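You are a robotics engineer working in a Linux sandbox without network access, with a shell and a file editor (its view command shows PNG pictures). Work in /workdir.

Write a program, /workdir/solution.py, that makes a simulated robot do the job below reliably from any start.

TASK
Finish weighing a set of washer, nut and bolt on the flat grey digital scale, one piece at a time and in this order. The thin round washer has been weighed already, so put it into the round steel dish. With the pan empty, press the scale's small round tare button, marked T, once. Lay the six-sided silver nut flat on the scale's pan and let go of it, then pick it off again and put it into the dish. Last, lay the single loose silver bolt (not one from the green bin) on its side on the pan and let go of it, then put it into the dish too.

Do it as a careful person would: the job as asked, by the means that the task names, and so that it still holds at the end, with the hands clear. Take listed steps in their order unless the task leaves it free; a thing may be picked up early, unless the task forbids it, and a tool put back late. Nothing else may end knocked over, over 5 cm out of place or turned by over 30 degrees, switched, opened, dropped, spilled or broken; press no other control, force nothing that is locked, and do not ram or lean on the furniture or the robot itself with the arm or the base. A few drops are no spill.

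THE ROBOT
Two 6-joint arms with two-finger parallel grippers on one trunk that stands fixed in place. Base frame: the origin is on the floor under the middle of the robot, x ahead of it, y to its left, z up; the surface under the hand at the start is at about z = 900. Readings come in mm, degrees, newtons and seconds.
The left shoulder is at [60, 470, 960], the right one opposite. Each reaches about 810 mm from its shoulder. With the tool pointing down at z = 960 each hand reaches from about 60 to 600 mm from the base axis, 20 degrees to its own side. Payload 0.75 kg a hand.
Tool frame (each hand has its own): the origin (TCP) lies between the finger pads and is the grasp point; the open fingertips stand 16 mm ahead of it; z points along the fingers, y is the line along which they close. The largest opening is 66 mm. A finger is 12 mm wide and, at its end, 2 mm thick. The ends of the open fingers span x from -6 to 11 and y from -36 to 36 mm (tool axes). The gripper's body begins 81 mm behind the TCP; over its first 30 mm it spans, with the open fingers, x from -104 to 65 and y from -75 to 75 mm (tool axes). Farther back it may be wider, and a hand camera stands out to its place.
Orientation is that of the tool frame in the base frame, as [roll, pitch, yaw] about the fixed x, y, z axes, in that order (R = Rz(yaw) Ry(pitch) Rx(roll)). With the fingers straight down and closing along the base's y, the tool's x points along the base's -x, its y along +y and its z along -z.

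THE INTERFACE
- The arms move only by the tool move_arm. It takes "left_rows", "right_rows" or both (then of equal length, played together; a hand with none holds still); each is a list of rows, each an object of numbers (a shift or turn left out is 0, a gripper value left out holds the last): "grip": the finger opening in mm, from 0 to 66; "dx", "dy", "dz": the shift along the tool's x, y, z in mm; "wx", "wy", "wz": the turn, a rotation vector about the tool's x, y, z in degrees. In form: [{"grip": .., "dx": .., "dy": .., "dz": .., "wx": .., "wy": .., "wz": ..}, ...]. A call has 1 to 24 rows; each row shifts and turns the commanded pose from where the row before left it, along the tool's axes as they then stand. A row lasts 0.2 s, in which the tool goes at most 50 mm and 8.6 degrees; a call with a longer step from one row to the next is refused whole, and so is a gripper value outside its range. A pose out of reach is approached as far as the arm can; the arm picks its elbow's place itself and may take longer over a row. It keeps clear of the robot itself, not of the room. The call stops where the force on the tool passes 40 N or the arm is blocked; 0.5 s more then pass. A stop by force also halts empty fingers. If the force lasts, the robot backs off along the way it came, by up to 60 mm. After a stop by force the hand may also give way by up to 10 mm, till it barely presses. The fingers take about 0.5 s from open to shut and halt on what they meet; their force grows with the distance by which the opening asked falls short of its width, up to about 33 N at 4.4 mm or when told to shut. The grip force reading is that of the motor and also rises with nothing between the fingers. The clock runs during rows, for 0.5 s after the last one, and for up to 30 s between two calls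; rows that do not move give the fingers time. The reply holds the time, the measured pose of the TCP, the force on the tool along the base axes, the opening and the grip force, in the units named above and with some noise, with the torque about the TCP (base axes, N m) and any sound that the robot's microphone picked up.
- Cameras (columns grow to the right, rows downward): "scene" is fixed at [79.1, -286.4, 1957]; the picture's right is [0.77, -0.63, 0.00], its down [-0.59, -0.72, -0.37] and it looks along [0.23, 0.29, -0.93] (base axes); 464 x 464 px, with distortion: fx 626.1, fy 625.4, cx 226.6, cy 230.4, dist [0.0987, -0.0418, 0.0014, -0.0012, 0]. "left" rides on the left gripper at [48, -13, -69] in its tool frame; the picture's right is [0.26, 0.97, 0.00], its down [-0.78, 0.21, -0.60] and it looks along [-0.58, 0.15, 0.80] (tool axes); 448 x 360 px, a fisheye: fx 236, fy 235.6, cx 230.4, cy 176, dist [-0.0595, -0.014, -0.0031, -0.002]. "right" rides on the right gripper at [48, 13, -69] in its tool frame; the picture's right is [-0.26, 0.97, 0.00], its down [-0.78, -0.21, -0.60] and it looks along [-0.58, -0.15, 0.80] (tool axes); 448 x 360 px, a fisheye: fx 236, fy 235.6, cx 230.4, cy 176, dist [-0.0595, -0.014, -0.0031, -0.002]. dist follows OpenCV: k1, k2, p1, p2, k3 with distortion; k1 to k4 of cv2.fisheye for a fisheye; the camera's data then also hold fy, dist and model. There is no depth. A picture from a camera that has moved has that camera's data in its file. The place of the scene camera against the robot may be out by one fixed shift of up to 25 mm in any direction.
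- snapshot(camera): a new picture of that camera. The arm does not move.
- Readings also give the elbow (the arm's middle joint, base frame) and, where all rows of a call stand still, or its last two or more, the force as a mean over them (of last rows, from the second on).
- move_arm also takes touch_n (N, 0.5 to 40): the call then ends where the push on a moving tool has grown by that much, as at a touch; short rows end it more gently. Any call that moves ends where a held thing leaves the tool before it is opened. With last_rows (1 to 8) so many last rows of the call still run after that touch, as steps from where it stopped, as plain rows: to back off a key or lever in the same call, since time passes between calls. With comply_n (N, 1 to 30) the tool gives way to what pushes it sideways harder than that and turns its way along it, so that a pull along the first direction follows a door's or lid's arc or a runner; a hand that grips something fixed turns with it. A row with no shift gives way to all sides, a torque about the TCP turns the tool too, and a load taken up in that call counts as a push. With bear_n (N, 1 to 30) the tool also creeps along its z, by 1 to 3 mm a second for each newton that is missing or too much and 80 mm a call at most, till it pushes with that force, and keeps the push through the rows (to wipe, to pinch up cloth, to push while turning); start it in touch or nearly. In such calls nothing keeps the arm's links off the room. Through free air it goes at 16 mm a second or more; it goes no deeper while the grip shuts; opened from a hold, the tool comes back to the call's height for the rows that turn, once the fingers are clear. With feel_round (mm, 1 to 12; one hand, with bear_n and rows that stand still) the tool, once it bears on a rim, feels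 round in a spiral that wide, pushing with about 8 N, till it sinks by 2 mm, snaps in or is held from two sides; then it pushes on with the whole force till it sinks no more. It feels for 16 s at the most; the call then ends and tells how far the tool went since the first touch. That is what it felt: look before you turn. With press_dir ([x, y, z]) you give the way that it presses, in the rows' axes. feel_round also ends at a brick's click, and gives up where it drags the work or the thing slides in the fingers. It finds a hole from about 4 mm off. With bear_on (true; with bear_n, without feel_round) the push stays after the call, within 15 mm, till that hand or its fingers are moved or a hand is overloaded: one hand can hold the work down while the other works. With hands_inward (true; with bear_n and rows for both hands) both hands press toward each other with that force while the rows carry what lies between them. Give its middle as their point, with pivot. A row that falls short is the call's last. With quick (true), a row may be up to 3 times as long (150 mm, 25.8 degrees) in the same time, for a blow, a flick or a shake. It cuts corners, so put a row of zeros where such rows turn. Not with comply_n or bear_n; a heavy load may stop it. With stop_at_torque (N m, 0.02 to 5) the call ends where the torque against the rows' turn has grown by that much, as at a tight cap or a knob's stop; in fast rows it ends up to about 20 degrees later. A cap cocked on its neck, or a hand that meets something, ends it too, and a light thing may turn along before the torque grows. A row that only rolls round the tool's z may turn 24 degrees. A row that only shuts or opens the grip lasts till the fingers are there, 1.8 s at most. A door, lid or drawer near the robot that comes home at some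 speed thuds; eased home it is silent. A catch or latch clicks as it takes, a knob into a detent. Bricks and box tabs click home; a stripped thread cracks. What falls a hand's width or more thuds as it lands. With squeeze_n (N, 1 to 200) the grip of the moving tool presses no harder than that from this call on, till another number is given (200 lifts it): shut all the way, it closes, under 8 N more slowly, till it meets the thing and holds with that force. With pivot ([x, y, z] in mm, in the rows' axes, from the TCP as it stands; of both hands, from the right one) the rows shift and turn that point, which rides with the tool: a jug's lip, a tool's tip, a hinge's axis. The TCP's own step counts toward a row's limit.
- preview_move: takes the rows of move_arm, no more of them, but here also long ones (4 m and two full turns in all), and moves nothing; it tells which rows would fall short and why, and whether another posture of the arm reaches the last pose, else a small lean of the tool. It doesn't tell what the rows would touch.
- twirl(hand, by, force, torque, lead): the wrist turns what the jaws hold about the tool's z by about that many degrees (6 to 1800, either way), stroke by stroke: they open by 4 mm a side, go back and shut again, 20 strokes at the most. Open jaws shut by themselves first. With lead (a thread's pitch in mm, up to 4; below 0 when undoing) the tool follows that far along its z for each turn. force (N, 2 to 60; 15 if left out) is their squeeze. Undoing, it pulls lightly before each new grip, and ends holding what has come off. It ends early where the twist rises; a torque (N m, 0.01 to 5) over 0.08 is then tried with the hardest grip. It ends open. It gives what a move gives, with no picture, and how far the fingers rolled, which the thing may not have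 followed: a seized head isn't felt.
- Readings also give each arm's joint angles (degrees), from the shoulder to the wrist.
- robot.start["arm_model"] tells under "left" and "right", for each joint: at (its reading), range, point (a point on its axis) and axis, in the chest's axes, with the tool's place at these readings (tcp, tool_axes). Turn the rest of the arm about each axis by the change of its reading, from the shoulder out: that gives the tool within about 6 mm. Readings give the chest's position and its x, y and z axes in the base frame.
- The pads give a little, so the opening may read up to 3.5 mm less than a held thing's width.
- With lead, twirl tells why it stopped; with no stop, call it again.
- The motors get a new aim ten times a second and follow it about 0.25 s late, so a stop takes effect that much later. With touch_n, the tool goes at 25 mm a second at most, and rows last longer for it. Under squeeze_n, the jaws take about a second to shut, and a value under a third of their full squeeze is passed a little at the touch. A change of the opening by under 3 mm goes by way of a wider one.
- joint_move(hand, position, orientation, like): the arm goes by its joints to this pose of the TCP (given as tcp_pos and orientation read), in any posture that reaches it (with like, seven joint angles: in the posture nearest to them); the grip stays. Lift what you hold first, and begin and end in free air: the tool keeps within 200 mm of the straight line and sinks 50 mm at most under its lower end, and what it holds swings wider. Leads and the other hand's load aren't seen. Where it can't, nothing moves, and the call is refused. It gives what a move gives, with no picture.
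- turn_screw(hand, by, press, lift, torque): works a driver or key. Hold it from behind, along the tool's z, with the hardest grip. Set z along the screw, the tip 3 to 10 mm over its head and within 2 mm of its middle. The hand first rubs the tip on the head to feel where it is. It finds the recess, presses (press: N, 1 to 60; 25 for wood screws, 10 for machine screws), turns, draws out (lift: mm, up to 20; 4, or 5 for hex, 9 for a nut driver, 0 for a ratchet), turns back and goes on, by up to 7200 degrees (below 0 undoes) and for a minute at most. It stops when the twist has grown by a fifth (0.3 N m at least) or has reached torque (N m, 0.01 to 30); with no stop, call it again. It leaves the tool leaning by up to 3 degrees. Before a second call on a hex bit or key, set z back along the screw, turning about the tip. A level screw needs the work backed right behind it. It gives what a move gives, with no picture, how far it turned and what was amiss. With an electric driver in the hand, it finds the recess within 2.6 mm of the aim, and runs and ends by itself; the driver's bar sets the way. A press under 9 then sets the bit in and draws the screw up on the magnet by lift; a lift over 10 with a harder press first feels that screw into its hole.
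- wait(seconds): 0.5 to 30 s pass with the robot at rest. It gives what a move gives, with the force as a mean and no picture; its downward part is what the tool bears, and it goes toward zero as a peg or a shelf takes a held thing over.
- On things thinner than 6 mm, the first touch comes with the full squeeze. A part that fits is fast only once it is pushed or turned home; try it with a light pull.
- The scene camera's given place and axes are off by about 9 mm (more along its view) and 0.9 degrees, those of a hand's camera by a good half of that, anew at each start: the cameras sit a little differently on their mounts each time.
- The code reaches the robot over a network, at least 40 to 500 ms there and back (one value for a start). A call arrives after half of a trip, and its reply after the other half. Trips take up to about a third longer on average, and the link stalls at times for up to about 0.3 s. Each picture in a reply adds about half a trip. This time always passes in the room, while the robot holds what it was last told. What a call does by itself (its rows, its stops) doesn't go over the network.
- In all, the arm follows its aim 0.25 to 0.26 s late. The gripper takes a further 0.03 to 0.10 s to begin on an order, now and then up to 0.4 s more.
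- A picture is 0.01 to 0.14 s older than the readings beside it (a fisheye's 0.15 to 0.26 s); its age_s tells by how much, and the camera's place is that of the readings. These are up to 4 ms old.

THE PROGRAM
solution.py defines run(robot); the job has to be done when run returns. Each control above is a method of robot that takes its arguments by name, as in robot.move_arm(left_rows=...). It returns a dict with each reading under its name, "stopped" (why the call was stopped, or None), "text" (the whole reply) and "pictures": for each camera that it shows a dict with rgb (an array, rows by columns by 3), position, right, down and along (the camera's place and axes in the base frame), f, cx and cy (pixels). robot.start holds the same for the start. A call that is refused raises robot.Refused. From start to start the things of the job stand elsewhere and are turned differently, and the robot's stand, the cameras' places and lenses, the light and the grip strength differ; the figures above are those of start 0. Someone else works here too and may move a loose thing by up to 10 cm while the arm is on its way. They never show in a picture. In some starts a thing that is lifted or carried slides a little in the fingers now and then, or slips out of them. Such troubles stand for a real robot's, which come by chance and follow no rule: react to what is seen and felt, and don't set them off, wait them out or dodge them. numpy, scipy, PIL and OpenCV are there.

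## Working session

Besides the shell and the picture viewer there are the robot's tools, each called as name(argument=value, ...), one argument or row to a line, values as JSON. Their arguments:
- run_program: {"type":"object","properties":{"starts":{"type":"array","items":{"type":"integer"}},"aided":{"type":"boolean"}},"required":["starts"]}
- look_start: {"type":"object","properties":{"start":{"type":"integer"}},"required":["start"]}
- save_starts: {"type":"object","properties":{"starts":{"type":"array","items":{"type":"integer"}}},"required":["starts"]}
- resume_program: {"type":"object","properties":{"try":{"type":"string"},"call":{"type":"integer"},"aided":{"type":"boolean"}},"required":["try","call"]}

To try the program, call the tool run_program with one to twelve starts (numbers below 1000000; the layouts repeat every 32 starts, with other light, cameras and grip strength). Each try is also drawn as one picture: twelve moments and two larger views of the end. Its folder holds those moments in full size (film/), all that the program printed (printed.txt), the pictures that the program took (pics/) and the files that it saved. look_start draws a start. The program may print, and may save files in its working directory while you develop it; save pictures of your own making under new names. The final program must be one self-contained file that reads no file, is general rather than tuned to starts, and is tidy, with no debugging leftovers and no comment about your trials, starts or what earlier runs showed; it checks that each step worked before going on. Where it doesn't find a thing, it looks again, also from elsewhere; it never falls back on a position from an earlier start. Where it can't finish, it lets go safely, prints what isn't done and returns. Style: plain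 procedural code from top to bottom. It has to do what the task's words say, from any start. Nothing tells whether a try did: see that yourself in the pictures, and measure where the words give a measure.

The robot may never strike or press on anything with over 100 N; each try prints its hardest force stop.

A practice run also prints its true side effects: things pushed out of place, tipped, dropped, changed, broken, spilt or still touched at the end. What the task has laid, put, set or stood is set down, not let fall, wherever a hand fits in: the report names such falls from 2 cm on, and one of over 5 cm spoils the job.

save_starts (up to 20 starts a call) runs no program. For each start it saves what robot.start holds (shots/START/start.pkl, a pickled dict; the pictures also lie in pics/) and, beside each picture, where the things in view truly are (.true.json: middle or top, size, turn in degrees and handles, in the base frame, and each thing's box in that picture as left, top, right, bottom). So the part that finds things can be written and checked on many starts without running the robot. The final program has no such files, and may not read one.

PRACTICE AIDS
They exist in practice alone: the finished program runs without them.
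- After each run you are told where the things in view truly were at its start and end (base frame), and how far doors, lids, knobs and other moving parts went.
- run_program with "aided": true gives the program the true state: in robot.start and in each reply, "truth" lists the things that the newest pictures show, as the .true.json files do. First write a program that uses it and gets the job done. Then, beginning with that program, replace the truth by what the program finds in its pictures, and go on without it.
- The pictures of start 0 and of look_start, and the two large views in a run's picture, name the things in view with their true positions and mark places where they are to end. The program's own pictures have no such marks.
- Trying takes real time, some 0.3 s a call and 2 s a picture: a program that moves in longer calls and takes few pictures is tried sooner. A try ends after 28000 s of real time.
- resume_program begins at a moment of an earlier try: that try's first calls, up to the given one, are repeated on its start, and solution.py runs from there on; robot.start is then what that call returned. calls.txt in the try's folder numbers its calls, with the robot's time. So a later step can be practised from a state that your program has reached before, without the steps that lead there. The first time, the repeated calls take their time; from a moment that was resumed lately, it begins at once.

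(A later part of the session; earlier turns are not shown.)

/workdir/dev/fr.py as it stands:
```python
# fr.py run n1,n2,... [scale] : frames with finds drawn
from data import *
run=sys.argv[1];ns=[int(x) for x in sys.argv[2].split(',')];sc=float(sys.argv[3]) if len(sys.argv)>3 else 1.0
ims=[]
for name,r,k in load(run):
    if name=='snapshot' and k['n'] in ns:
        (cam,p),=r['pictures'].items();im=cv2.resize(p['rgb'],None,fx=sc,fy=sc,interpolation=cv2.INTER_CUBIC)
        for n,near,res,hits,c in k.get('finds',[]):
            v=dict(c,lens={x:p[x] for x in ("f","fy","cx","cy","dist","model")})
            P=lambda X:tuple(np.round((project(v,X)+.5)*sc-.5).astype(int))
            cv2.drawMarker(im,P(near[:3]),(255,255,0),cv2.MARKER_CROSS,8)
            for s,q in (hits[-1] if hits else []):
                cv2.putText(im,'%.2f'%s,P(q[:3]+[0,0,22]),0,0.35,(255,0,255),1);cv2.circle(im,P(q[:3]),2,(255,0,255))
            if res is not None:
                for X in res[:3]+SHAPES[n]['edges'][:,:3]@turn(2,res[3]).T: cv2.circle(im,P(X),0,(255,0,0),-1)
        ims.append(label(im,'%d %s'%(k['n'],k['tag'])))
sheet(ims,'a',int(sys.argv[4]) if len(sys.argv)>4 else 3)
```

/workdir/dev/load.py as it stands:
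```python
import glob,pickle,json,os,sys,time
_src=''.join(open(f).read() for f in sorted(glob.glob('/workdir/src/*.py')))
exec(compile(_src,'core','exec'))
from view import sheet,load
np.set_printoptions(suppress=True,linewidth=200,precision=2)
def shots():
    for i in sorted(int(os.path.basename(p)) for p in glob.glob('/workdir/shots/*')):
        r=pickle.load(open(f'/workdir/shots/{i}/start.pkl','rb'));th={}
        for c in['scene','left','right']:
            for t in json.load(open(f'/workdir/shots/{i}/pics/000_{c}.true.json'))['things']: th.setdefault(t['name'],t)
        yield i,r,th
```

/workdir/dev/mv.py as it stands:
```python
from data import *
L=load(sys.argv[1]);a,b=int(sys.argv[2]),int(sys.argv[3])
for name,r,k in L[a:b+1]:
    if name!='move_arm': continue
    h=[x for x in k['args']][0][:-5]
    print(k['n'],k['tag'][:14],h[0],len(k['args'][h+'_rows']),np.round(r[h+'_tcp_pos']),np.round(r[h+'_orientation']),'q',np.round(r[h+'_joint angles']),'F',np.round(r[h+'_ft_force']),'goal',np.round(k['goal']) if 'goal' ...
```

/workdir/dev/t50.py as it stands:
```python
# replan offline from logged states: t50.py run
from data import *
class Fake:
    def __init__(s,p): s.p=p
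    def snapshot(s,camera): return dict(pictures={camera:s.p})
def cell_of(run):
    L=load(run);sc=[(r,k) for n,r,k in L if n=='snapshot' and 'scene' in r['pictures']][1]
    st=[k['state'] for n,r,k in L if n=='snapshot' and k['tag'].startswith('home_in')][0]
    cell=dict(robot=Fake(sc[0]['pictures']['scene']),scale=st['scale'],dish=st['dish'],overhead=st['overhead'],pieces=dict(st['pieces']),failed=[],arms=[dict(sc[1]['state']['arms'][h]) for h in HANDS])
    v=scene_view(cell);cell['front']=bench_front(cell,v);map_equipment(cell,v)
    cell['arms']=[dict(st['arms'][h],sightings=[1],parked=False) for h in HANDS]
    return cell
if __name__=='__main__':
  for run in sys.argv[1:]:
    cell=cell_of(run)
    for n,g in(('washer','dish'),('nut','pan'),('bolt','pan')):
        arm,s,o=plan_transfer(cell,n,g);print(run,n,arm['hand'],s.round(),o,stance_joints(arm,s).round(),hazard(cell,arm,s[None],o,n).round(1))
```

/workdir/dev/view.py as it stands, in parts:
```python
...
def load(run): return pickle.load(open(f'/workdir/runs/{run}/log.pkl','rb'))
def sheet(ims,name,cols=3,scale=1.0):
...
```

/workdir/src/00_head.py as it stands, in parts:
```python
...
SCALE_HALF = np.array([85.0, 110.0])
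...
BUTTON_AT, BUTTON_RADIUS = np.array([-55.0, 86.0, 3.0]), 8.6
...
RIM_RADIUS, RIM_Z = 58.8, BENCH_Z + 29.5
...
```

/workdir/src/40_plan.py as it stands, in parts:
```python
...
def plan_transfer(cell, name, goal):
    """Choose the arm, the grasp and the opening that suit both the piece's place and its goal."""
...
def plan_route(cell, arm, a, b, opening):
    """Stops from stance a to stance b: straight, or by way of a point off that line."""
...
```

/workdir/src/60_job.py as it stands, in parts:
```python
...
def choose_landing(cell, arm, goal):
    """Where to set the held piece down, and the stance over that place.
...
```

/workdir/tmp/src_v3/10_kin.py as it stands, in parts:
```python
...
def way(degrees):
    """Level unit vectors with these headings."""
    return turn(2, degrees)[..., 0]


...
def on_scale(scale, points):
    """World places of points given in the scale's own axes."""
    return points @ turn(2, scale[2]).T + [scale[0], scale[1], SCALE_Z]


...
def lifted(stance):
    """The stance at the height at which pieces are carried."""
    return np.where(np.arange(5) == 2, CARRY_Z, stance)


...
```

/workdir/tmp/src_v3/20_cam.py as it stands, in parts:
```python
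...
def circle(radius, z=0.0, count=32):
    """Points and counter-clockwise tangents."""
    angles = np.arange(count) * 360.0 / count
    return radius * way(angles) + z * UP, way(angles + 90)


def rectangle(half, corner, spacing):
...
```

```bash
cd /workdir/dev; cat > t51.py <<'E'
from t50 import *
ims=[]
for run in sys.argv[1:]:
    cell=cell_of(run); im=np.full((300,420,3),255,np.uint8)
    P=lambda X:np.round(np.stack([(260-X[...,1])*0.65,(650-X[...,0])*0.65],-1)).astype(np.int32)
    cv2.polylines(im,[P(on_scale(cell['scale'],rectangle(SCALE_HALF,20,5)[0]))],True,(0,0,0))
    cv2.polylines(im,[P(cell['dish']+circle(RIM_RADIUS)[0])],True,(0,0,0))
    cv2.polylines(im,[P(on_scale(cell['scale'],BUTTON_AT)+circle(9)[0])],True,(0,0,0))
    cv2.polylines(im,[P(np.array([[cell['front'],-400],[cell['front'],400]]))],False,(0,0,255))
    for n,g,c in(('washer','dish',(0,160,0)),('nut','pan',(255,0,0)),('bolt','pan',(200,0,200))):
        arm,s,o=plan_transfer(cell,n,g); arm['holds'],arm['grasp']=n,s
        over=choose_landing(cell,arm,g)[1]
        stops=plan_route(cell,arm,lifted(s),over,10.0); arm['holds']=None
        cv2.polylines(im,[P(np.array([s,*stops]))],False,c,2)
        cell['pieces'][n]=np.r_[cell['dish'][:2]+[15,15],904,0]
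    cv2.putText(im,run,(2,12),0,0.42,(0,0,0),1); ims.append(im)
sheet(ims,'a',4)
E
python3 t51.py 019_start163 019_start164 019_start165 019_start168 019_start169 019_start171 019_start172 019_start173 019_start174 019_start175 018_start106 017_start135
```

```text
(no output)
```

View /workdir/tmp/a.png

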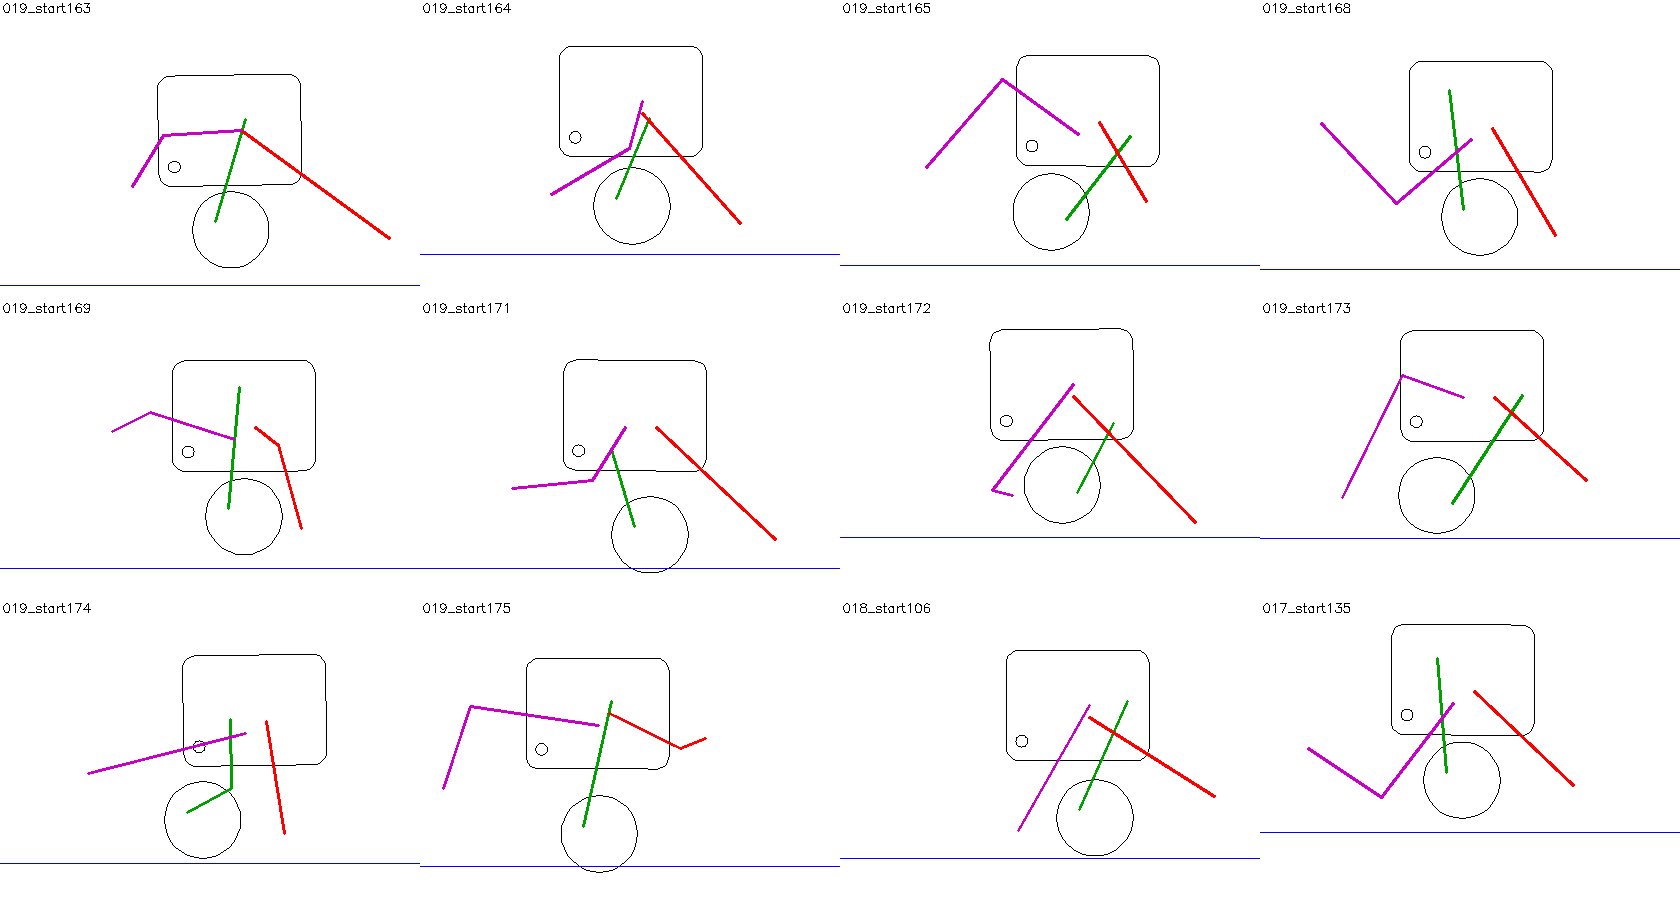

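run_program(
  starts=[16,17,18,19,20,21],
)

```text
start 16: the program ran to its end; ended at 248 s after 118 calls; force stops 0; side effects: none; picture: runs/020_start16/film.png
truly, at the start (base frame, mm): washer middle [423.0, -3.0, 919.0], turned -16.0 degrees; steel parts dish middle [318.0, -39.0, 915.0], turned -180.0 degrees; digital scale tare button middle [425.0, 86.0, 919.0], slid to -0.0 (shut 0.0, open 2.0); nut middle [311.0, -136.0, 904.0], turned 57.0 degrees; digital scale pan top [480.0, -18.0, 918.0], turned 180.0 degrees; bolt middle [337.0, 119.0, 909.0], turned -27.0 degrees; beige nutrunner bit middle [531.0, -169.0, 1003.0], turned to 0.0 degrees (shut 0.0, open 360.0); digital scale middle [480.0, 0.0, 909.0], turned 180.0 degrees; latch plate middle [571.0, -300.0, 906.0], turned 0.0 degrees; work bench fixture clamp middle [637.0, 3.0, 1013.0], turned to 31.0 degrees (shut 0.0, open 95.0); latch plate middle [576.0, -450.0, 906.0], turned 0.0 degrees
truly, at the end (base frame, mm): washer middle [330.0, -17.0, 905.0], turned -16.0 degrees; steel parts dish middle [318.0, -39.0, 915.0], turned -180.0 degrees; digital scale tare button middle [425.0, 86.0, 919.0], slid to -0.0 (shut 0.0, open 2.0); nut middle [307.0, -24.0, 908.0], turned 60.0 degrees; digital scale pan top [480.0, -18.0, 918.0], turned -180.0 degrees; bolt middle [311.0, -50.0, 913.0], turned -31.0 degrees; latch plate middle [576.0, -450.0, 906.0], turned 0.0 degrees; link arm middle [617.0, -570.0, 907.0], turned 0.0 degrees; link arm middle [617.0, -625.0, 907.0], turned 0.0 degrees; link arm middle [617.0, -680.0, 907.0], turned 0.0 degrees; black link arm bush middle [660.0, -570.0, 920.0], slid to 0.0 (shut 0.0, open 10.0); rubber stamp middle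 [560.0, -790.0, 939.0], turned 0.0 degrees; blue link arm bush middle [660.0, -625.0, 920.0], slid to 0.0 (shut 0.0, open 10.0); silver link arm bush middle [660.0, -680.0, 920.0], slid to 0.0 (shut 0.0, open 10.0); latch plate right screw middle [585.0, -320.0, 915.0], turned to 0.0 degrees (shut 0.0, open 1080.0); latch plate middle [571.0, -300.0, 906.0], turned 0.0 degrees
truly, parts that move: digital scale tare button slides from 0 (shut) to 2 (open) mm: -0 at the start, -0 to 2 on the way, -0 at the end; beige nutrunner bit turns from 0 (shut) to 360 (open) degrees: 0 at the start, 0 to 0 on the way, 0 at the end; work bench fixture clamp turns from 0 (shut) to 95 (open) degrees: 31 at the start, 31 to 31 on the way, 31 at the end; silver link arm bush slides from 0 (shut) to 10 (open) mm: 0 at the start, 0 to 0 on the way, 0 at the end; work bench fixture swing stop turns from -90 (shut) to 0 (open) degrees: -90 at the start, -90 to -90 on the way, -90 at the end; latch plate left screw turns from 0 (shut) to 1080 (open) degrees: 0 at the start, 0 to 0 on the way, 0 at the end; latch plate left washer slides from 0 (shut) to 4 (open) mm: 0 at the start, 0 to 0 on the way, 0 at the end; latch plate right screw turns from 0 (shut) to 1080 (open) degrees: 0 at the start, 0 to 0 on the way, 0 at the end
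Done: the washer, the nut and the bolt lie in the dish.

start 17: the program ran to its end; ended at 269 s after 118 calls; force stops 0; side effects: none; picture: runs/020_start17/film.png
truly, at the start (base frame, mm): washer middle [488.0, -81.0, 919.0], turned 14.0 degrees; steel parts dish middle [375.0, -50.0, 915.0], turned 0.0 degrees; digital scale tare button middle [475.0, 36.0, 919.0], slid to -0.0 (shut 0.0, open 2.0); nut middle [343.0, -148.0, 904.0], turned 4.0 degrees; digital scale pan top [530.0, -68.0, 918.0], turned -180.0 degrees; bolt middle [335.0, 186.0, 909.0], turned 59.0 degrees; digital scale middle [530.0, -50.0, 909.0], turned -180.0 degrees; beige nutrunner bit middle [581.0, -219.0, 1003.0], turned to 0.0 degrees (shut 0.0, open 360.0); work bench fixture clamp middle [687.0, -47.0, 1013.0], turned to 31.0 degrees (shut 0.0, open 95.0)
truly, at the end (base frame, mm): washer middle [386.0, -27.0, 905.0], turned 15.0 degrees; steel parts dish middle [375.0, -50.0, 915.0], turned 0.0 degrees; digital scale tare button middle [475.0, 36.0, 919.0], slid to -0.0 (shut 0.0, open 2.0); nut middle [363.0, -39.0, 908.0], turned 0.0 degrees; digital scale pan top [530.0, -68.0, 918.0], turned 180.0 degrees; bolt middle [371.0, -65.0, 913.0], turned 150.0 degrees; latch plate middle [626.0, -500.0, 906.0], turned 0.0 degrees; link arm middle [667.0, -620.0, 907.0], turned 0.0 degrees; link arm middle [667.0, -675.0, 907.0], turned 0.0 degrees; link arm middle [667.0, -730.0, 907.0], turned 0.0 degrees; black link arm bush middle [710.0, -620.0, 920.0], slid to 0.0 (shut 0.0, open 10.0); rubber stamp middle [610.0, -840.0, 939.0], turned 0.0 degrees; blue link arm bush middle [710.0, -675.0, 920.0], slid to 0.0 (shut 0.0, open 10.0);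 latch plate right screw middle [635.0, -370.0, 915.0], turned to 0.0 degrees (shut 0.0, open 1080.0); latch plate middle [621.0, -350.0, 906.0], turned 0.0 degrees; silver link arm bush middle [710.0, -730.0, 920.0], slid to 0.0 (shut 0.0, open 10.0)
truly, parts that move: digital scale tare button slides from 0 (shut) to 2 (open) mm: -0 at the start, -0 to 2 on the way, -0 at the end; beige nutrunner bit turns from 0 (shut) to 360 (open) degrees: 0 at the start, 0 to 0 on the way, 0 at the end; work bench fixture clamp turns from 0 (shut) to 95 (open) degrees: 31 at the start, 31 to 31 on the way, 31 at the end; latch plate left screw turns from 0 (shut) to 1080 (open) degrees: 0 at the start, 0 to 0 on the way, 0 at the end; blue link arm bush slides from 0 (shut) to 10 (open) mm: 0 at the start, 0 to 0 on the way, 0 at the end; silver link arm bush slides from 0 (shut) to 10 (open) mm: 0 at the start, 0 to 0 on the way, 0 at the end; work bench fixture swing stop turns from -90 (shut) to 0 (open) degrees: -90 at the start, -90 to -90 on the way, -90 at the end; latch plate left screw turns from 0 (shut) to 1080 (open) degrees: 0 at the start, 0 to 0 on the way, 0 at the end
Done: the washer, the nut and the bolt lie in the dish.

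start 18: the program ran to its end; ended at 276 s after 121 calls; force stops 0; side effects: none; picture: runs/020_start18/film.png
truly, at the start (base frame, mm): washer middle [484.0, -36.0, 919.0], turned 90.0 degrees; steel parts dish middle [310.0, 32.0, 915.0], turned -5.0 degrees; digital scale tare button middle [425.0, 86.0, 919.0], slid to -0.0 (shut 0.0, open 2.0); nut middle [288.0, -220.0, 904.0], turned -67.0 degrees; digital scale pan top [480.0, -18.0, 918.0], turned 180.0 degrees; bolt middle [361.0, 182.0, 909.0], turned 167.0 degrees; beige nutrunner bit middle [531.0, -169.0, 1003.0], turned to 0.0 degrees (shut 0.0, open 360.0); digital scale middle [480.0, 0.0, 909.0], turned 180.0 degrees; latch plate left screw middle [585.0, -280.0, 915.0], turned to 0.0 degrees (shut 0.0, open 1080.0); latch plate middle [571.0, -300.0, 906.0], turned 0.0 degrees; latch plate right screw middle [585.0, -320.0, 915.0], turned to 0.0 degrees (shut 0.0, open 1080.0); work bench fixture clamp middle [637.0, 3.0, 1013.0], turned to 31.0 degrees (shut 0.0, open 95.0); latch plate middle [576.0, -450.0, 906.0], turned 0.0 degrees
truly, at the end (base frame, mm): washer middle [322.0, 56.0, 905.0], turned 104.0 degrees; steel parts dish middle [310.0, 32.0, 915.0], turned -5.0 degrees; digital scale tare button middle [425.0, 86.0, 919.0], slid to -0.0 (shut 0.0, open 2.0); nut middle [297.0, 50.0, 908.0], turned -60.0 degrees; digital scale pan top [480.0, -18.0, 918.0], turned -180.0 degrees; bolt middle [300.0, 24.0, 913.0], turned 134.0 degrees; latch plate middle [576.0, -450.0, 906.0], turned 0.0 degrees; link arm middle [617.0, -570.0, 907.0], turned 0.0 degrees; link arm middle [617.0, -625.0, 907.0], turned 0.0 degrees; link arm middle [617.0,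 -680.0, 907.0], turned 0.0 degrees; rubber stamp middle [560.0, -790.0, 939.0], turned 0.0 degrees; black link arm bush middle [660.0, -570.0, 920.0], slid to 0.0 (shut 0.0, open 10.0); blue link arm bush middle [660.0, -625.0, 920.0], slid to 0.0 (shut 0.0, open 10.0); silver link arm bush middle [660.0, -680.0, 920.0], slid to 0.0 (shut 0.0, open 10.0); latch plate right screw middle [585.0, -320.0, 915.0], turned to 0.0 degrees (shut 0.0, open 1080.0); latch plate middle [571.0, -300.0, 906.0], turned 0.0 degrees
truly, parts that move: digital scale tare button slides from 0 (shut) to 2 (open) mm: -0 at the start, -0 to 2 on the way, -0 at the end; beige nutrunner bit turns from 0 (shut) to 360 (open) degrees: 0 at the start, 0 to 0 on the way, 0 at the end; latch plate left screw turns from 0 (shut) to 1080 (open) degrees: 0 at the start, 0 to 0 on the way, 0 at the end; latch plate right screw turns from 0 (shut) to 1080 (open) degrees: 0 at the start, 0 to 0 on the way, 0 at the end; work bench fixture clamp turns from 0 (shut) to 95 (open) degrees: 31 at the start, 31 to 31 on the way, 31 at the end; tester on key slides from 0 (shut) to 2 (open) mm: -0 at the start, -0 to -0 on the way, -0 at the end; blue link arm bush slides from 0 (shut) to 10 (open) mm: 0 at the start, 0 to 0 on the way, 0 at the end; silver link arm bush slides from 0 (shut) to 10 (open) mm: 0 at the start, 0 to 0 on the way, 0 at the end
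Done: the washer, the nut and the bolt lie in the dish.

start 19: the program ran to its end; ended at 544 s after 239 calls; force stops 0; side effects: none; picture: runs/020_start19/film.png
truly, at the start (base frame, mm): washer middle [571.0, 59.0, 919.0], turned 70.0 degrees; steel parts dish middle [425.0, 100.0, 915.0], turned 0.0 degrees; digital scale tare button middle [525.0, 186.0, 919.0], slid to -0.0 (shut 0.0, open 2.0); nut middle [437.0, -134.0, 904.0], turned 146.0 degrees; digital scale pan top [580.0, 82.0, 918.0], turned -180.0 degrees; bolt middle [515.0, 252.0, 909.0], turned -53.0 degrees; digital scale middle [580.0, 100.0, 909.0], turned -180.0 degrees; beige nutrunner bit middle [631.0, -69.0, 1003.0], turned to 0.0 degrees (shut 0.0, open 360.0)
truly, at the end (base frame, mm): washer middle [647.0, 11.0, 919.0], turned 89.0 degrees; steel parts dish middle [425.0, 100.0, 915.0], turned 0.0 degrees; digital scale tare button middle [525.0, 186.0, 919.0], slid to -0.0 (shut 0.0, open 2.0); nut middle [437.0, -134.0, 904.0], turned 146.0 degrees; digital scale pan top [581.0, 82.0, 918.0], turned -179.0 degrees; bolt middle [515.0, 252.0, 909.0], turned -53.0 degrees; rubber stamp middle [660.0, -690.0, 939.0], turned 0.0 degrees; link arm middle [717.0, -580.0, 907.0], turned 0.0 degrees; link arm middle [717.0, -470.0, 907.0], turned 0.0 degrees; latch plate middle [676.0, -350.0, 906.0], turned 0.0 degrees; silver link arm bush middle [760.0, -580.0, 920.0], slid to 0.0 (shut 0.0, open 10.0); black link arm bush middle [760.0, -470.0, 920.0], slid to 0.0 (shut 0.0, open 10.0); tester on key middle [740.0, 775.0, 952.0], slid to -0.0 (shut 0.0, open 2.0)
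truly, parts that move: digital scale tare button slides from 0 (shut) to 2 (open) mm: -0 at the start, -0 to -0 on the way, -0 at the end; beige nutrunner bit turns from 0 (shut) to 360 (open) degrees: 0 at the start, 0 to 0 on the way, 0 at the end; latch plate right screw turns from 0 (shut) to 1080 (open) degrees: 0 at the start, 0 to 0 on the way, 0 at the end; latch plate left screw turns from 0 (shut) to 1080 (open) degrees: 0 at the start, 0 to 0 on the way, 0 at the end; work bench fixture clamp turns from 0 (shut) to 95 (open) degrees: 31 at the start, 31 to 31 on the way, 31 at the end; work bench fixture swing stop turns from -90 (shut) to 0 (open) degrees: -90 at the start, -90 to -90 on the way, -90 at the end; latch plate left screw turns from 0 (shut) to 1080 (open) degrees: 0 at the start, 0 to 0 on the way, 0 at the end; latch plate left screw turns from 0 (shut) to 1080 (open) degrees: 0 at the start, 0 to 0 on the way, 0 at the end
 search washer NONE [[0.0], [0.19, 0.15]]
 350.9 find washer #152 in search washer NONE [[-0.0], [0.19, 0.18]]
 355.2 find washer #154 in search washer NONE [[0.03], [0.23, 0.11]]
 359.1 find washer #156 in search washer NONE [[-0.0], [0.12, 0.1]]
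 363.7 find washer #158 in search washer NONE [[0.01], [0.11, 0.09]]
 367.8 find washer #160 in search washer NONE [[-0.02], [0.14, 0.1]]
 372.5 find washer #162 in search washer NONE [[0.18], [0.13, 0.1]]
 375.7 find washer #164 in search washer NONE [[-0.02], [0.02, 0.02]]
 381.4 find washer #166 in search washer NONE [[-0.02], [0.24, 0.16]]
 385.2 find washer #168 in search washer NONE [[-0.0], [0.13, 0.08]]
 392.9 find washer #171 in search washer NONE [[-0.04], [0.07, 0.04]]
 399.6 find washer #173 in search washer NONE [[-0.0], [0.09, 0.08]]
 403.6 find washer #175 in search washer NONE [[-0.0], [0.1, 0.09]]
 407.0 find washer #177 in search washer NONE [[-0.0], [0.09, 0.05]]
Trouble: the washer wasn't found.
 447.2 find washer #195 in home_in washer NONE [[0.44], [0.44, 0.17]]
 450.7 find washer #197 in search washer NONE [[0.3], [0.3, 0.26]]
 454.5 find washer #199 in search washer NONE [[0.23], [0.23, 0.21]]
 469.2 find washer #204 in search washer NONE [[0.35], [0.35, 0.25]]
 472.4 find washer #206 in search washer NONE [[0.06], [0.28, 0.28]]
 475.8 find washer #208 in search washer NONE [[0.23], [0.36, 0.23]]
 479.4 find washer #210 in search washer NONE [[-0.01], [0.27, 0.13]]
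 482.9 find washer #212 in search washer NONE [[-0.0], [0.23, 0.19]]
 487.2 find washer #214 in search washer NONE [[-0.01], [0.22, 0.11]]
 491.0 find washer #216 in search washer NONE [[-0.0], [0.11, 0.11]]
 495.6 find washer #218 in search washer NONE [[0.06], [0.1, 0.09]]
 499.8 find washer #220 in search washer NONE [[-0.02], [0.13, 0.09]]
 504.6 find washer #222 in search washer NONE [[-0.02], [0.11, 0.08]]
 508.1 find washer #224 in search washer NONE [[-0.02], [0.02, 0.0]]
 513.7 find washer #226 in search washer NONE [[-0.05], [0.12, 0.1]]
 518.0 find washer #228 in search washer NONE [[-0.0], [0.14, 0.06]]
 525.5 find washer #231 in search washer NONE [[-0.03], [0.13, 0.04]]
 532.4 find washer #233 in search washer NONE [[-0.0], [0.18, 0.09]]
 536.3 find washer #235 in search washer NONE [[-0.0], [0.11, 0.09]]
 539.8 find washer #237 in search washer NONE [[-0.0], [0.06, 0.05]]
Trouble: the washer wasn't found.
Not done: washer to the dish, press tare, nut to the pan, nut to the dish, bolt to the pan, bolt to the dish.

start 20: the program ran to its end; ended at 282 s after 121 calls; force stops 0; side effects: none; picture: runs/020_start20/film.png
truly, at the start (base frame, mm): washer middle [456.0, -4.0, 919.0], turned -83.0 degrees; steel parts dish middle [325.0, 0.0, 915.0], turned 0.0 degrees; digital scale tare button middle [425.0, 86.0, 919.0], slid to -0.0 (shut 0.0, open 2.0); nut middle [371.0, -136.0, 904.0], turned 48.0 degrees; digital scale pan top [480.0, -18.0, 918.0], turned -180.0 degrees; bolt middle [304.0, 195.0, 909.0], turned -11.0 degrees; beige nutrunner bit middle [531.0, -169.0, 1003.0], turned to 0.0 degrees (shut 0.0, open 360.0); digital scale middle [480.0, 0.0, 909.0], turned -180.0 degrees; work bench fixture clamp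 middle [637.0, 3.0, 1013.0], turned to 31.0 degrees (shut 0.0, open 95.0); latch plate middle [571.0, -300.0, 906.0], turned 0.0 degrees
truly, at the end (base frame, mm): washer middle [336.0, 24.0, 905.0], turned -74.0 degrees; steel parts dish middle [325.0, 0.0, 915.0], turned 0.0 degrees; digital scale tare button middle [425.0, 86.0, 919.0], slid to -0.0 (shut 0.0, open 2.0); nut middle [313.0, 12.0, 908.0], turned 60.0 degrees; digital scale pan top [480.0, -18.0, 918.0], turned 180.0 degrees; bolt middle [320.0, -11.0, 913.0], turned -30.0 degrees; latch plate middle [576.0, -450.0, 906.0], turned 0.0 degrees; link arm middle [617.0, -570.0, 907.0], turned 0.0 degrees; link arm middle [617.0, -625.0, 907.0], turned 0.0 degrees; link arm middle [617.0, -680.0, 907.0], turned 0.0 degrees; black link arm bush middle [660.0, -570.0, 920.0], slid to 0.0 (shut 0.0, open 10.0); rubber stamp middle [560.0, -790.0, 939.0], turned 0.0 degrees; blue link arm bush middle [660.0, -625.0, 920.0], slid to 0.0 (shut 0.0, open 10.0); silver link arm bush middle [660.0, -680.0, 920.0], slid to 0.0 (shut 0.0, open 10.0); latch plate right screw middle [585.0, -320.0, 915.0], turned to 0.0 degrees (shut 0.0, open 1080.0); latch plate middle [571.0, -300.0, 906.0], turned 0.0 degrees
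truly, parts that move: digital scale tare button slides from 0 (shut) to 2 (open) mm: -0 at the start, -0 to 2 on the way, -0 at the end; beige nutrunner bit turns from 0 (shut) to 360 (open) degrees: 0 at the start, 0 to 0 on the way, 0 at the end; work bench fixture clamp turns from 0 (shut) to 95 (open) degrees: 31 at the start, 31 to 31 on the way, 31 at the end; tester on key slides from 0 (shut) to 2 (open) mm: -0 at the start, -0 to -0 on the way, -0 at the end; blue link arm bush slides from 0 (shut) to 10 (open) mm: 0 at the start, 0 to 0 on the way, 0 at the end; silver link arm bush slides from 0 (shut) to 10 (open) mm: 0 at the start, 0 to 0 on the way, 0 at the end; work bench fixture swing stop turns from -90 (shut) to 0 (open) degrees: -90 at the start, -90 to -90 on the way, -90 at the end; latch plate left screw turns from 0 (shut) to 1080 (open) degrees: 0 at the start, 0 to 0 on the way, 0 at the end
Done: the washer, the nut and the bolt lie in the dish.

start 21: the program ran to its end; ended at 304 s after 118 calls; force stops 0; side effects: none; picture: runs/020_start21/film.png
truly, at the start (base frame, mm): washer middle [524.0, -93.0, 919.0], turned -158.0 degrees; steel parts dish middle [309.0, -38.0, 915.0], turned -102.0 degrees; digital scale tare button middle [425.0, 86.0, 919.0], slid to -0.0 (shut 0.0, open 2.0); nut middle [314.0, -237.0, 904.0], turned 47.0 degrees; digital scale pan top [480.0, -18.0, 918.0], turned -180.0 degrees; bolt middle [326.0, 134.0, 909.0], turned 156.0 degrees; beige nutrunner bit middle [531.0, -169.0, 1003.0], turned to 0.0 degrees (shut 0.0, open 360.0); digital scale middle [480.0, 0.0, 909.0], turned -180.0 degrees; latch plate left screw middle [585.0, -280.0, 915.0], turned to 0.0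 degrees (shut 0.0, open 1080.0); latch plate middle [571.0, -300.0, 906.0], turned 0.0 degrees; work bench fixture clamp middle [637.0, 3.0, 1013.0], turned to 31.0 degrees (shut 0.0, open 95.0); latch plate right screw middle [585.0, -320.0, 915.0], turned to 0.0 degrees (shut 0.0, open 1080.0); latch plate middle [576.0, -450.0, 906.0], turned 0.0 degrees
truly, at the end (base frame, mm): washer middle [320.0, -13.0, 905.0], turned -103.0 degrees; steel parts dish middle [309.0, -38.0, 915.0], turned -103.0 degrees; digital scale tare button middle [425.0, 86.0, 919.0], slid to -0.0 (shut 0.0, open 2.0); nut middle [327.0, -39.0, 908.0], turned 60.0 degrees; digital scale pan top [480.0, -18.0, 918.0], turned 180.0 degrees; bolt middle [304.0, -39.0, 913.0], turned 119.0 degrees; latch plate middle [576.0, -450.0, 906.0], turned 0.0 degrees; link arm middle [617.0, -570.0, 907.0], turned 0.0 degrees; link arm middle [617.0, -625.0, 907.0], turned 0.0 degrees; link arm middle [617.0, -680.0, 907.0], turned 0.0 degrees; rubber stamp middle [560.0, -790.0, 939.0], turned 0.0 degrees; black link arm bush middle [660.0, -570.0, 920.0], slid to 0.0 (shut 0.0, open 10.0); blue link arm bush middle [660.0, -625.0, 920.0], slid to 0.0 (shut 0.0, open 10.0); silver link arm bush middle [660.0, -680.0, 920.0], slid to 0.0 (shut 0.0, open 10.0); latch plate right screw middle [585.0, -320.0, 915.0], turned to 0.0 degrees (shut 0.0, open 1080.0); latch plate middle [571.0, -300.0, 906.0], turned 0.0 degrees
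truly, parts that move: digital scale tare button slides from 0 (shut) to 2 (open) mm: -0 at the start, -0 to 2 on the way, -0 at the end; beige nutrunner bit turns from 0 (shut) to 360 (open) degrees: 0 at the start, 0 to 0 on the way, 0 at the end; latch plate left screw turns from 0 (shut) to 1080 (open) degrees: 0 at the start, 0 to 0 on the way, 0 at the end; work bench fixture clamp turns from 0 (shut) to 95 (open) degrees: 31 at the start, 31 to 31 on the way, 31 at the end; latch plate right screw turns from 0 (shut) to 1080 (open) degrees: 0 at the start, 0 to 0 on the way, 0 at the end; black link arm bush slides from 0 (shut) to 10 (open) mm: 0 at the start, 0 to 0 on the way, 0 at the end; work bench fixture swing stop turns from -90 (shut) to 0 (open) degrees: -90 at the start, -90 to -90 on the way, -90 at the end; latch plate left screw turns from 0 (shut) to 1080 (open) degrees: 0 at the start, 0 to 0 on the way, 0 at the end
Done: the washer, the nut and the bolt lie in the dish.
```

```bash
cd /workdir/runs; grep -v "look #" 020_start19/notes.txt | sed -n 1,62p | cut -c1-170; cd ../dev; python3 mv.py 020_start19 20 50 | cut -c1-200
```

```text
   9.1 locate_scale [567.0, 96.0, 0.1]
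   9.1 sight_from_afar dish [(0.65, [412.0, 95.0, 900.0, 0.0])]
   9.1 sight_from_afar washer [(0.91, [558.0, 56.0, 918.0, 0.0]), (0.1, [554.0, 15.0, 918.0, 0.0])]
   9.1 sight_from_afar bolt [(0.72, [500.0, 250.0, 900.0, 120.0]), (0.42, [329.0, 365.0, 900.0, 75.0])]
   9.1 sight_from_afar nut [(0.93, [424.0, -137.0, 900.0, 0.0]), (0.42, [617.0, -139.0, 900.0, 0.0])]
  28.2 calibrate left [0.3, 0.0, 0.4, -2.1, 0.1, 2.4, -9.6, -0.9, 1.6] 4
  51.6 calibrate right [-0.6, 0.1, 0.0, 3.4, 1.2, 1.4, -2.8, -11.0, 2.2] 4
  51.6 plan_transfer washer dish left [557.6, 55.5, 918.0, 315.0, 35.0] 40
  69.0 find washer #22 in home_in washer d 1.9 [[0.67]]
  74.8 find washer #26 in home_in washer d 0.6 [[0.58]]
  88.5 pick_up washer again
  88.5 plan_transfer washer dish left [555.2, 54.8, 918.0, 345.0, 40.0] 40
  91.7 find washer #33 in home_in washer d 13.9 [[0.64]]
  94.8 find washer #35 in home_in washer d 1.0 [[0.51]]
 101.4 STOPPED 37 stopped in row 1 (left hand): the held thing left the tool; the commanded pose is now the measured one
 110.1 locate_scale [566.8, 95.7, 0.2]
 110.1 sight_from_afar dish [(0.65, [412.0, 95.0, 900.0, 0.0])]
 110.1 plan_transfer washer dish left [563.0, 43.8, 918.0, 330.0, 40.0] 40
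 122.0 find washer #45 in home_in washer d 22.5 [[0.21], [0.59, 0.19]]
 122.0 pick_up washer again
 122.0 plan_transfer washer dish left [584.7, 38.1, 918.0, 315.0, 45.0] 40
 125.5 find washer #47 in home_in washer d 0.0 [[0.7]]
 132.2 find washer #51 in home_in washer d 0.4 [[0.6]]
 139.8 STOPPED 54 stopped in row 3 (left hand): the held thing left the tool; the commanded pose is now the measured one
 148.7 locate_scale [567.1, 96.0, 0.2]
 148.7 sight_from_afar dish [(0.64, [412.0, 95.0, 900.0, 0.0]), (0.15, [656.0, -192.0, 900.0, 0.0])]
 148.7 plan_transfer washer dish left [585.1, 38.3, 918.0, 315.0, 45.0] 40
 160.9 find washer #62 in home_in washer d 12.6 [[0.64]]
 164.5 find washer #64 in home_in washer d 0.9 [[0.57]]
 178.0 pick_up washer again
 178.0 plan_transfer washer dish left [594.7, 31.5, 918.0, 330.0, 45.0] 40
 180.4 find washer #71 in home_in washer d 10.1 [[0.57]]
 183.8 find washer #73 in home_in washer d 0.7 [[0.55]]
 197.7 pick_up washer again
 197.7 plan_transfer washer dish left [603.1, 26.3, 918.0, 330.0, 45.0] 40
 199.7 find washer #80 in home_in washer d 25.3 [[0.12], [0.57, 0.16]]
 199.7 pick_up washer again
 199.7 plan_transfer washer dish left [626.0, 15.5, 918.0, 315.0, 45.0] 40
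 203.3 find washer #82 in home_in washer d 1.0 [[0.59]]
 206.6 find washer #84 in home_in washer d 1.4 [[0.55]]
 219.9 pick_up washer again
 219.9 plan_transfer washer dish left [625.7, 17.1, 918.0, 315.0, 45.0] 40
 222.0 find washer #91 in home_in washer NONE [[0.28], [0.28, 0.26]]
 225.5 find washer #93 in search washer NONE [[0.24], [0.26, 0.24]]
 230.2 find washer #95 in search washer d 10.8 [[0.39], [0.39, 0.22]]
 230.2 search washer [630.6, 7.5, 918.0, 0.0]
 230.2 pick_up washer again
 230.2 plan_transfer washer dish left [630.6, 7.5, 918.0, 315.0, 45.0] 40
 235.7 find washer #97 in home_in washer d 1.2 [[0.42], [0.42, 0.22]]
 243.9 find washer #102 in home_in washer d 0.4 [[0.43], [0.43, 0.11]]
 258.5 pick_up washer again
 258.5 plan_transfer washer dish left [632.1, 7.3, 918.0, 330.0, 45.0] 40
 260.9 find washer #109 in home_in washer d 0.4 [[0.47], [0.47, 0.17]]
 269.4 find washer #114 in home_in washer NONE [[0.33], [0.33, 0.12]]
 269.4 pick_up washer again
 269.4 plan_transfer washer dish left [631.7, 7.3, 918.0, 330.0, 45.0] 40
 274.2 find washer #116 in home_in washer d 1.2 [[0.44], [0.44, 0.17]]
 283.3 find washer #121 in home_in washer NONE [[0.35], [0.35, 0.2]]
 283.3 pick_up washer again
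 283.3 plan_transfer washer dish left [632.7, 6.6, 918.0, 330.0, 45.0] 40
 288.1 find washer #123 in home_in washer d 0.6 [[0.51], [0.51, 0.18]]
 297.2 find washer #128 in home_in washer d 0.6 [[0.35], [0.35, 0.14]]
20 pick_up washer l 24 [550.  72. 994.] [-179.   36.  138.] q [38. 34.  0. 61.  5. 50. -7.] F [-8.  6.  2.] goal 
21 pick_up washer l 2 [550.  72. 993.] [-179.   36.  138.] q [38. 34.  0. 61.  5. 50. -7.] F [-6.  5.  2.] goal [541.  72. 973. 315.  35.]
23 home_in washer l 7 [562.  61. 954.] [180.  36. 136.] q [38. 38.  0. 60.  4. 46. -7.] F [-11.   8.   0.] goal [552.  59. 932. 315.  35.]
24 home_in washer l 3 [562.  63. 955.] [179.  35. 136.] q [38. 39.  0. 59.  3. 47. -7.] F [-18.  14.  -2.] goal [552.  59. 932. 315.  35.]
25 home_in washer l 3 [562.  63. 951.] [179.  36. 136.] q [38. 39.  0. 60.  3. 46. -7.] F [ 3. -1.  6.] goal [552.  59. 932. 315.  35.]
27 pick_up washer l 10 [563.  58. 936.] [179.  35. 136.] q [38. 40.  0. 59.  4. 46. -8.] F [ 1. -1.  6.] goal [555.  55. 918. 315.  35.]
28 pick_up washer l 3 [564.  58. 936.] [179.  35. 136.] q [38. 41.  0. 59.  4. 46. -8.] F [ 0. -0.  7.] goal 
29 pick_up washer l 3 [564.  58. 936.] [179.  35. 136.] q [38. 41.  0. 59.  4. 46. -7.] F [-0.  0.  6.] goal 
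30 pick_up washer l 3 [563.  58. 937.] [179.  35. 136.] q [38. 41.  0. 59.  4. 46. -7.] F [-7.  6. -2.] goal 
31 pick_up washer l 8 [546.  73. 973.] [179.  33. 136.] q [38. 35.  0. 61.  3. 51. -7.] F [ 19. -16.  -1.] goal [537.  71. 973. -45.  35.]
32 pick_up washer l 10 [536.  64. 993.] [-179.   41.  167.] q [ 47.  33.   0.  64. -27.  50.  44.] F [-13.  16.  -4.] goal [528.  62. 973. 345.  40.]
34 home_in washer l 8 [563.  48. 953.] [-180.   41.  166.] q [ 46.  42.   0.  56. -28.  49.  45.] F [-16.  16.  -0.] goal [557.  46. 932. 345.  40.]
36 pick_up washer l 10 [570.  45. 939.] [-180.   42.  166.] q [ 46.  44.   0.  56. -29.  47.  45.] F [-4.  4.  6.] goal [563.  44. 918. 345.  40.]
37 pick_up washer l 3 [570.  44. 939.] [-180.   42.  166.] q [ 46.  44.   0.  55. -29.  47.  45.] F [-8. 10. -4.] goal 
39 stand_down l 24 [ 366.  574. 1092.] [ 176.   10. -161.] q [-16. -13.   0.  99.  -4.  84.   4.] F [-10.  -4.  -8.] goal 
40 stand_down l 2 [ 366.  575. 1092.] [ 176.   10. -161.] q [-16. -13.   0.  99.  -4.  84.   3.] F [-9. -4. -7.] goal [ 345.  563. 1060.   18.    8.]
43 pick_up washer l 24 [541.  55. 997.] [-177.   41.  153.] q [ 43.  32.   0.  66. -11.  43.  21.] F [-15.  16.  -3.] goal 
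44 pick_up washer l 3 [541.  54. 995.] [-177.   41.  153.] q [ 43.  32.   0.  66. -12.  42.  21.] F [-4.  5.  3.] goal [539.  58. 973. 330.  40.]
46 pick_up washer l 6 [567.  64. 994.] [179.  46. 135.] q [ 37.  32.   0.  67.   8.  36. -12.] F [-17.  11.  -1.] goal [561.  61. 973. 315.  45.]
48 home_in washer l 8 [584.  50. 953.] [-180.   46.  136.] q [ 37.  39.   0.  63.   9.  33. -12.] F [-14.  12.   1.] goal [579.  44. 932. 315.  45.]
49 home_in washer l 3 [584.  47. 954.] [179.  46. 135.] q [ 38.  40.   0.  62.   8.  33. -12.] F [-10.   8.   0.] goal [579.  44. 932. 315.  45.]
50 home_in washer l 3 [583.  48. 949.] [180.  45. 136.] q [ 38.  40.   0.  62.   8.  33. -12.] F [-5.  4.  3.] goal [579.  44. 932. 315.  45.]
```

```bash
cd /workdir/dev; python3 - <<'E'
from data import *
L=load('020_start19')
for name,r,k in L[:110]:
    if name=='move_arm' and (k.get('press') or 'squeeze_n' in k['args']):
        h='left'
        o=k.get('off'); s=''
        if o is not None: s='along %.1f side %.1f z %.1f lean %.1f'%(o[:3]@way(k['goal'][3]),o[:3]@way(k['goal'][3]+90),o[2],o[4])+str(k['goal'].round())
        print(k['n'],k['args'].get('squeeze_n'),r[h+'_opening'],r[h+'_finger_force'],np.round(r[h+'_tcp_pos'],1),r.get(h+'_mean force'),s)
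E
python3 fr.py 020_start19 22,26,33,35,47,51,62,64 1 4
```

```text
27 None 40.1 0.8 [563.1  58.  936.4] [0.98, -0.96, 7.98] along -1.4 side -1.4 z -0.7 lean -0.3[555.  55. 918. 315.  35.]
28 10 0.0 15.7 [563.5  58.1 936.4] [-1.79, 1.64, 6.39] 
29 24 0.0 15.4 [563.5  58.1 936.4] [0.18, 0.29, 6.78] 
36 None 40.0 0.0 [569.7  44.9 939.1] [-3.78, 3.27, 7.0] along -0.2 side 0.6 z -0.5 lean 0.4[563.  44. 918. 345.  40.]
37 10 12.4 0.6 [569.5  43.9 939.3] [-5.94, 4.88, 6.49] 
52 None 39.6 0.1 [591.8  41.6 935.5] [6.32, -5.49, 9.14] along 1.1 side 0.3 z -0.8 lean 0.4[585.  38. 918. 315.  45.]
53 10 22.6 8.2 [591.6  42.4 935.7] [-3.48, 2.51, 6.15] 
54 24 0.0 25.3 [592.5  42.8 935.7] [-3.72, 2.75, 5.77] 
65 None 40.0 0.0 [601.4  38.7 935.6] [-9.89, 8.03, 6.83] along -1.6 side 2.9 z -0.8 lean 0.2[595.  32. 918. 315.  45.]
66 10 0.0 20.6 [601.8  38.3 935.6] [0.37, 0.3, 9.12] 
67 24 0.0 21.2 [601.9  38.3 935.6] [1.39, -0.29, 9.68] 
74 None 40.0 0.2 [609.3  29.8 937.5] [1.05, -2.69, 8.5] along 0.4 side 1.6 z -0.6 lean 0.3[603.  26. 918. 330.  45.]
75 10 0.1 12.8 [610.7  31.2 937.3] [-4.3, 3.77, 6.98] 
76 24 0.1 12.8 [610.7  31.2 937.3] [3.88, -3.26, 10.87] 
85 None 40.1 0.0 [628.9  21.  935.5] [-1.32, 1.67, 6.14] along -1.4 side -2.5 z -0.9 lean 0.2[626.  17. 918. 315.  45.]
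86 10 0.0 20.0 [628.8  20.8 935.5] [-2.98, 2.69, 5.72] 
87 24 0.0 20.3 [628.8  20.8 935.5] [-2.0, 2.06, 6.26] 
103 None 40.0 0.0 [624.7  21.5 935.7] [-14.27, 11.13, 3.34] along -15.8 side -2.1 z -0.3 lean 0.1[632.   7. 918. 315.  45.]
104 10 0.3 1.5 [624.6  19.9 935.7] [-3.0, 2.71, 7.06] 
105 24 0.3 1.7 [624.6  19.9 935.7] [6.85, -4.22, 9.84] 
```

View /workdir/tmp/a.png

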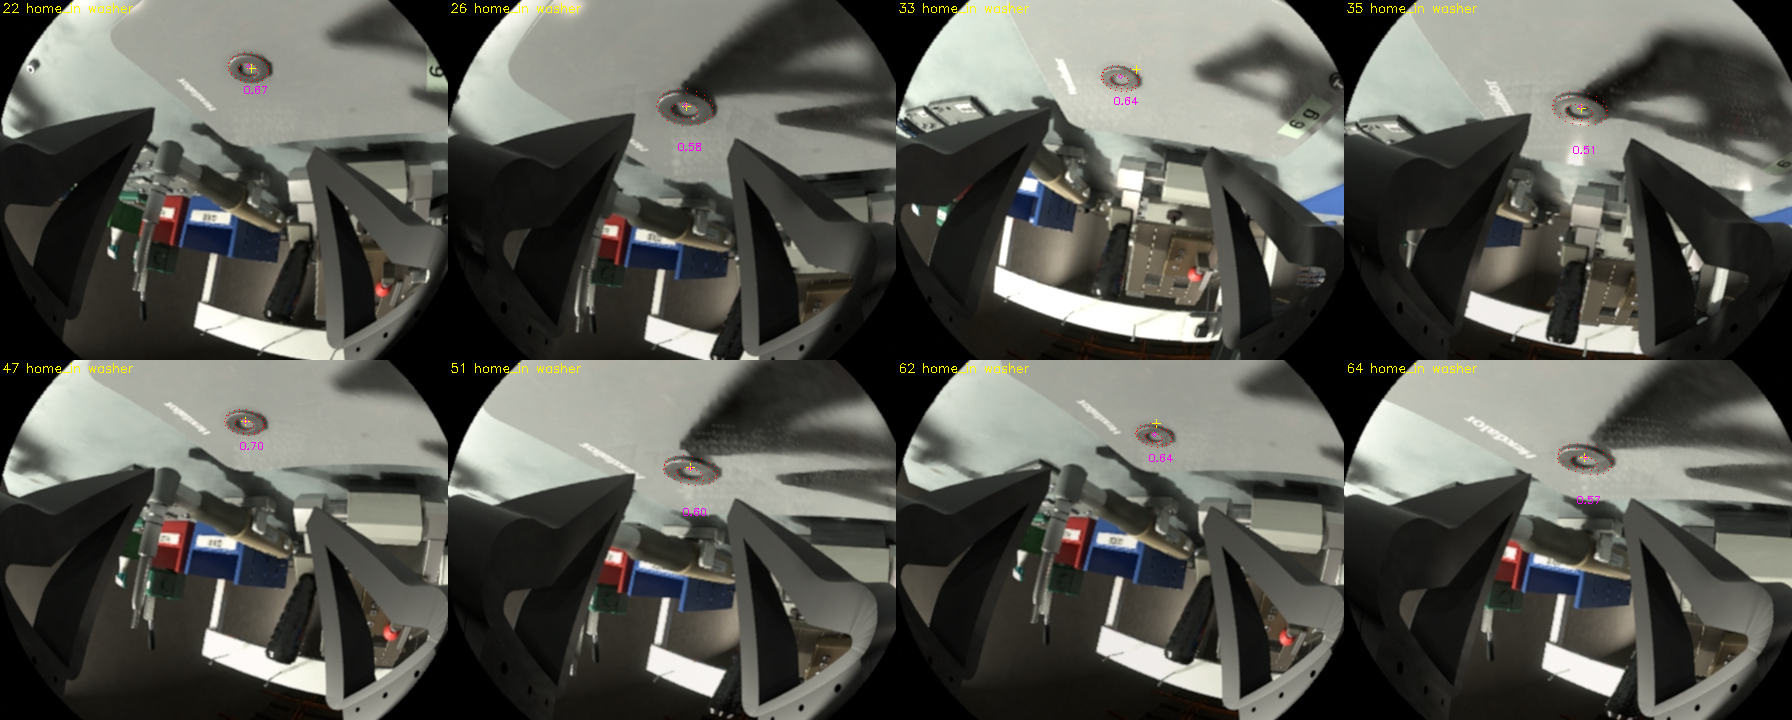

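```bash
cd /workdir; sed -n 25,30p runs/020_start19/calls.txt | cut -c1-160; cat > solution.py <<'E'
import numpy as np, cv2
def run(robot):
    ims=[]
    def shot(t):
        p=robot.snapshot(camera='left')['pictures']['left']
        im=cv2.resize(p['rgb'][70:200,160:330],None,fx=3.5,fy=3.5,interpolation=cv2.INTER_CUBIC); cv2.putText(im,t,(4,16),0,0.6,(255,255,0),2); ims.append(im)
    shot('open')
    for g in (30,26,23,20,16):
        r=robot.move_arm(left_rows=[{'grip':g},{'dx':0},{'dx':0}],squeeze_n=10)
        print(g,r['left_opening'],r['left_finger_force'],r['left_tcp_pos'],r['stopped']); shot('%d: %.1f'%(g,r['left_opening']))
    cv2.imwrite('close.png',np.vstack([np.hstack(ims[:3]),np.hstack(ims[3:])])[...,::-1])
E
```

```text
25 74.8 s move_arm
26 75.1 s snapshot
27 78.6 s move_arm
28 82.7 s move_arm
29 84.1 s move_arm
30 86.1 s move_arm
```

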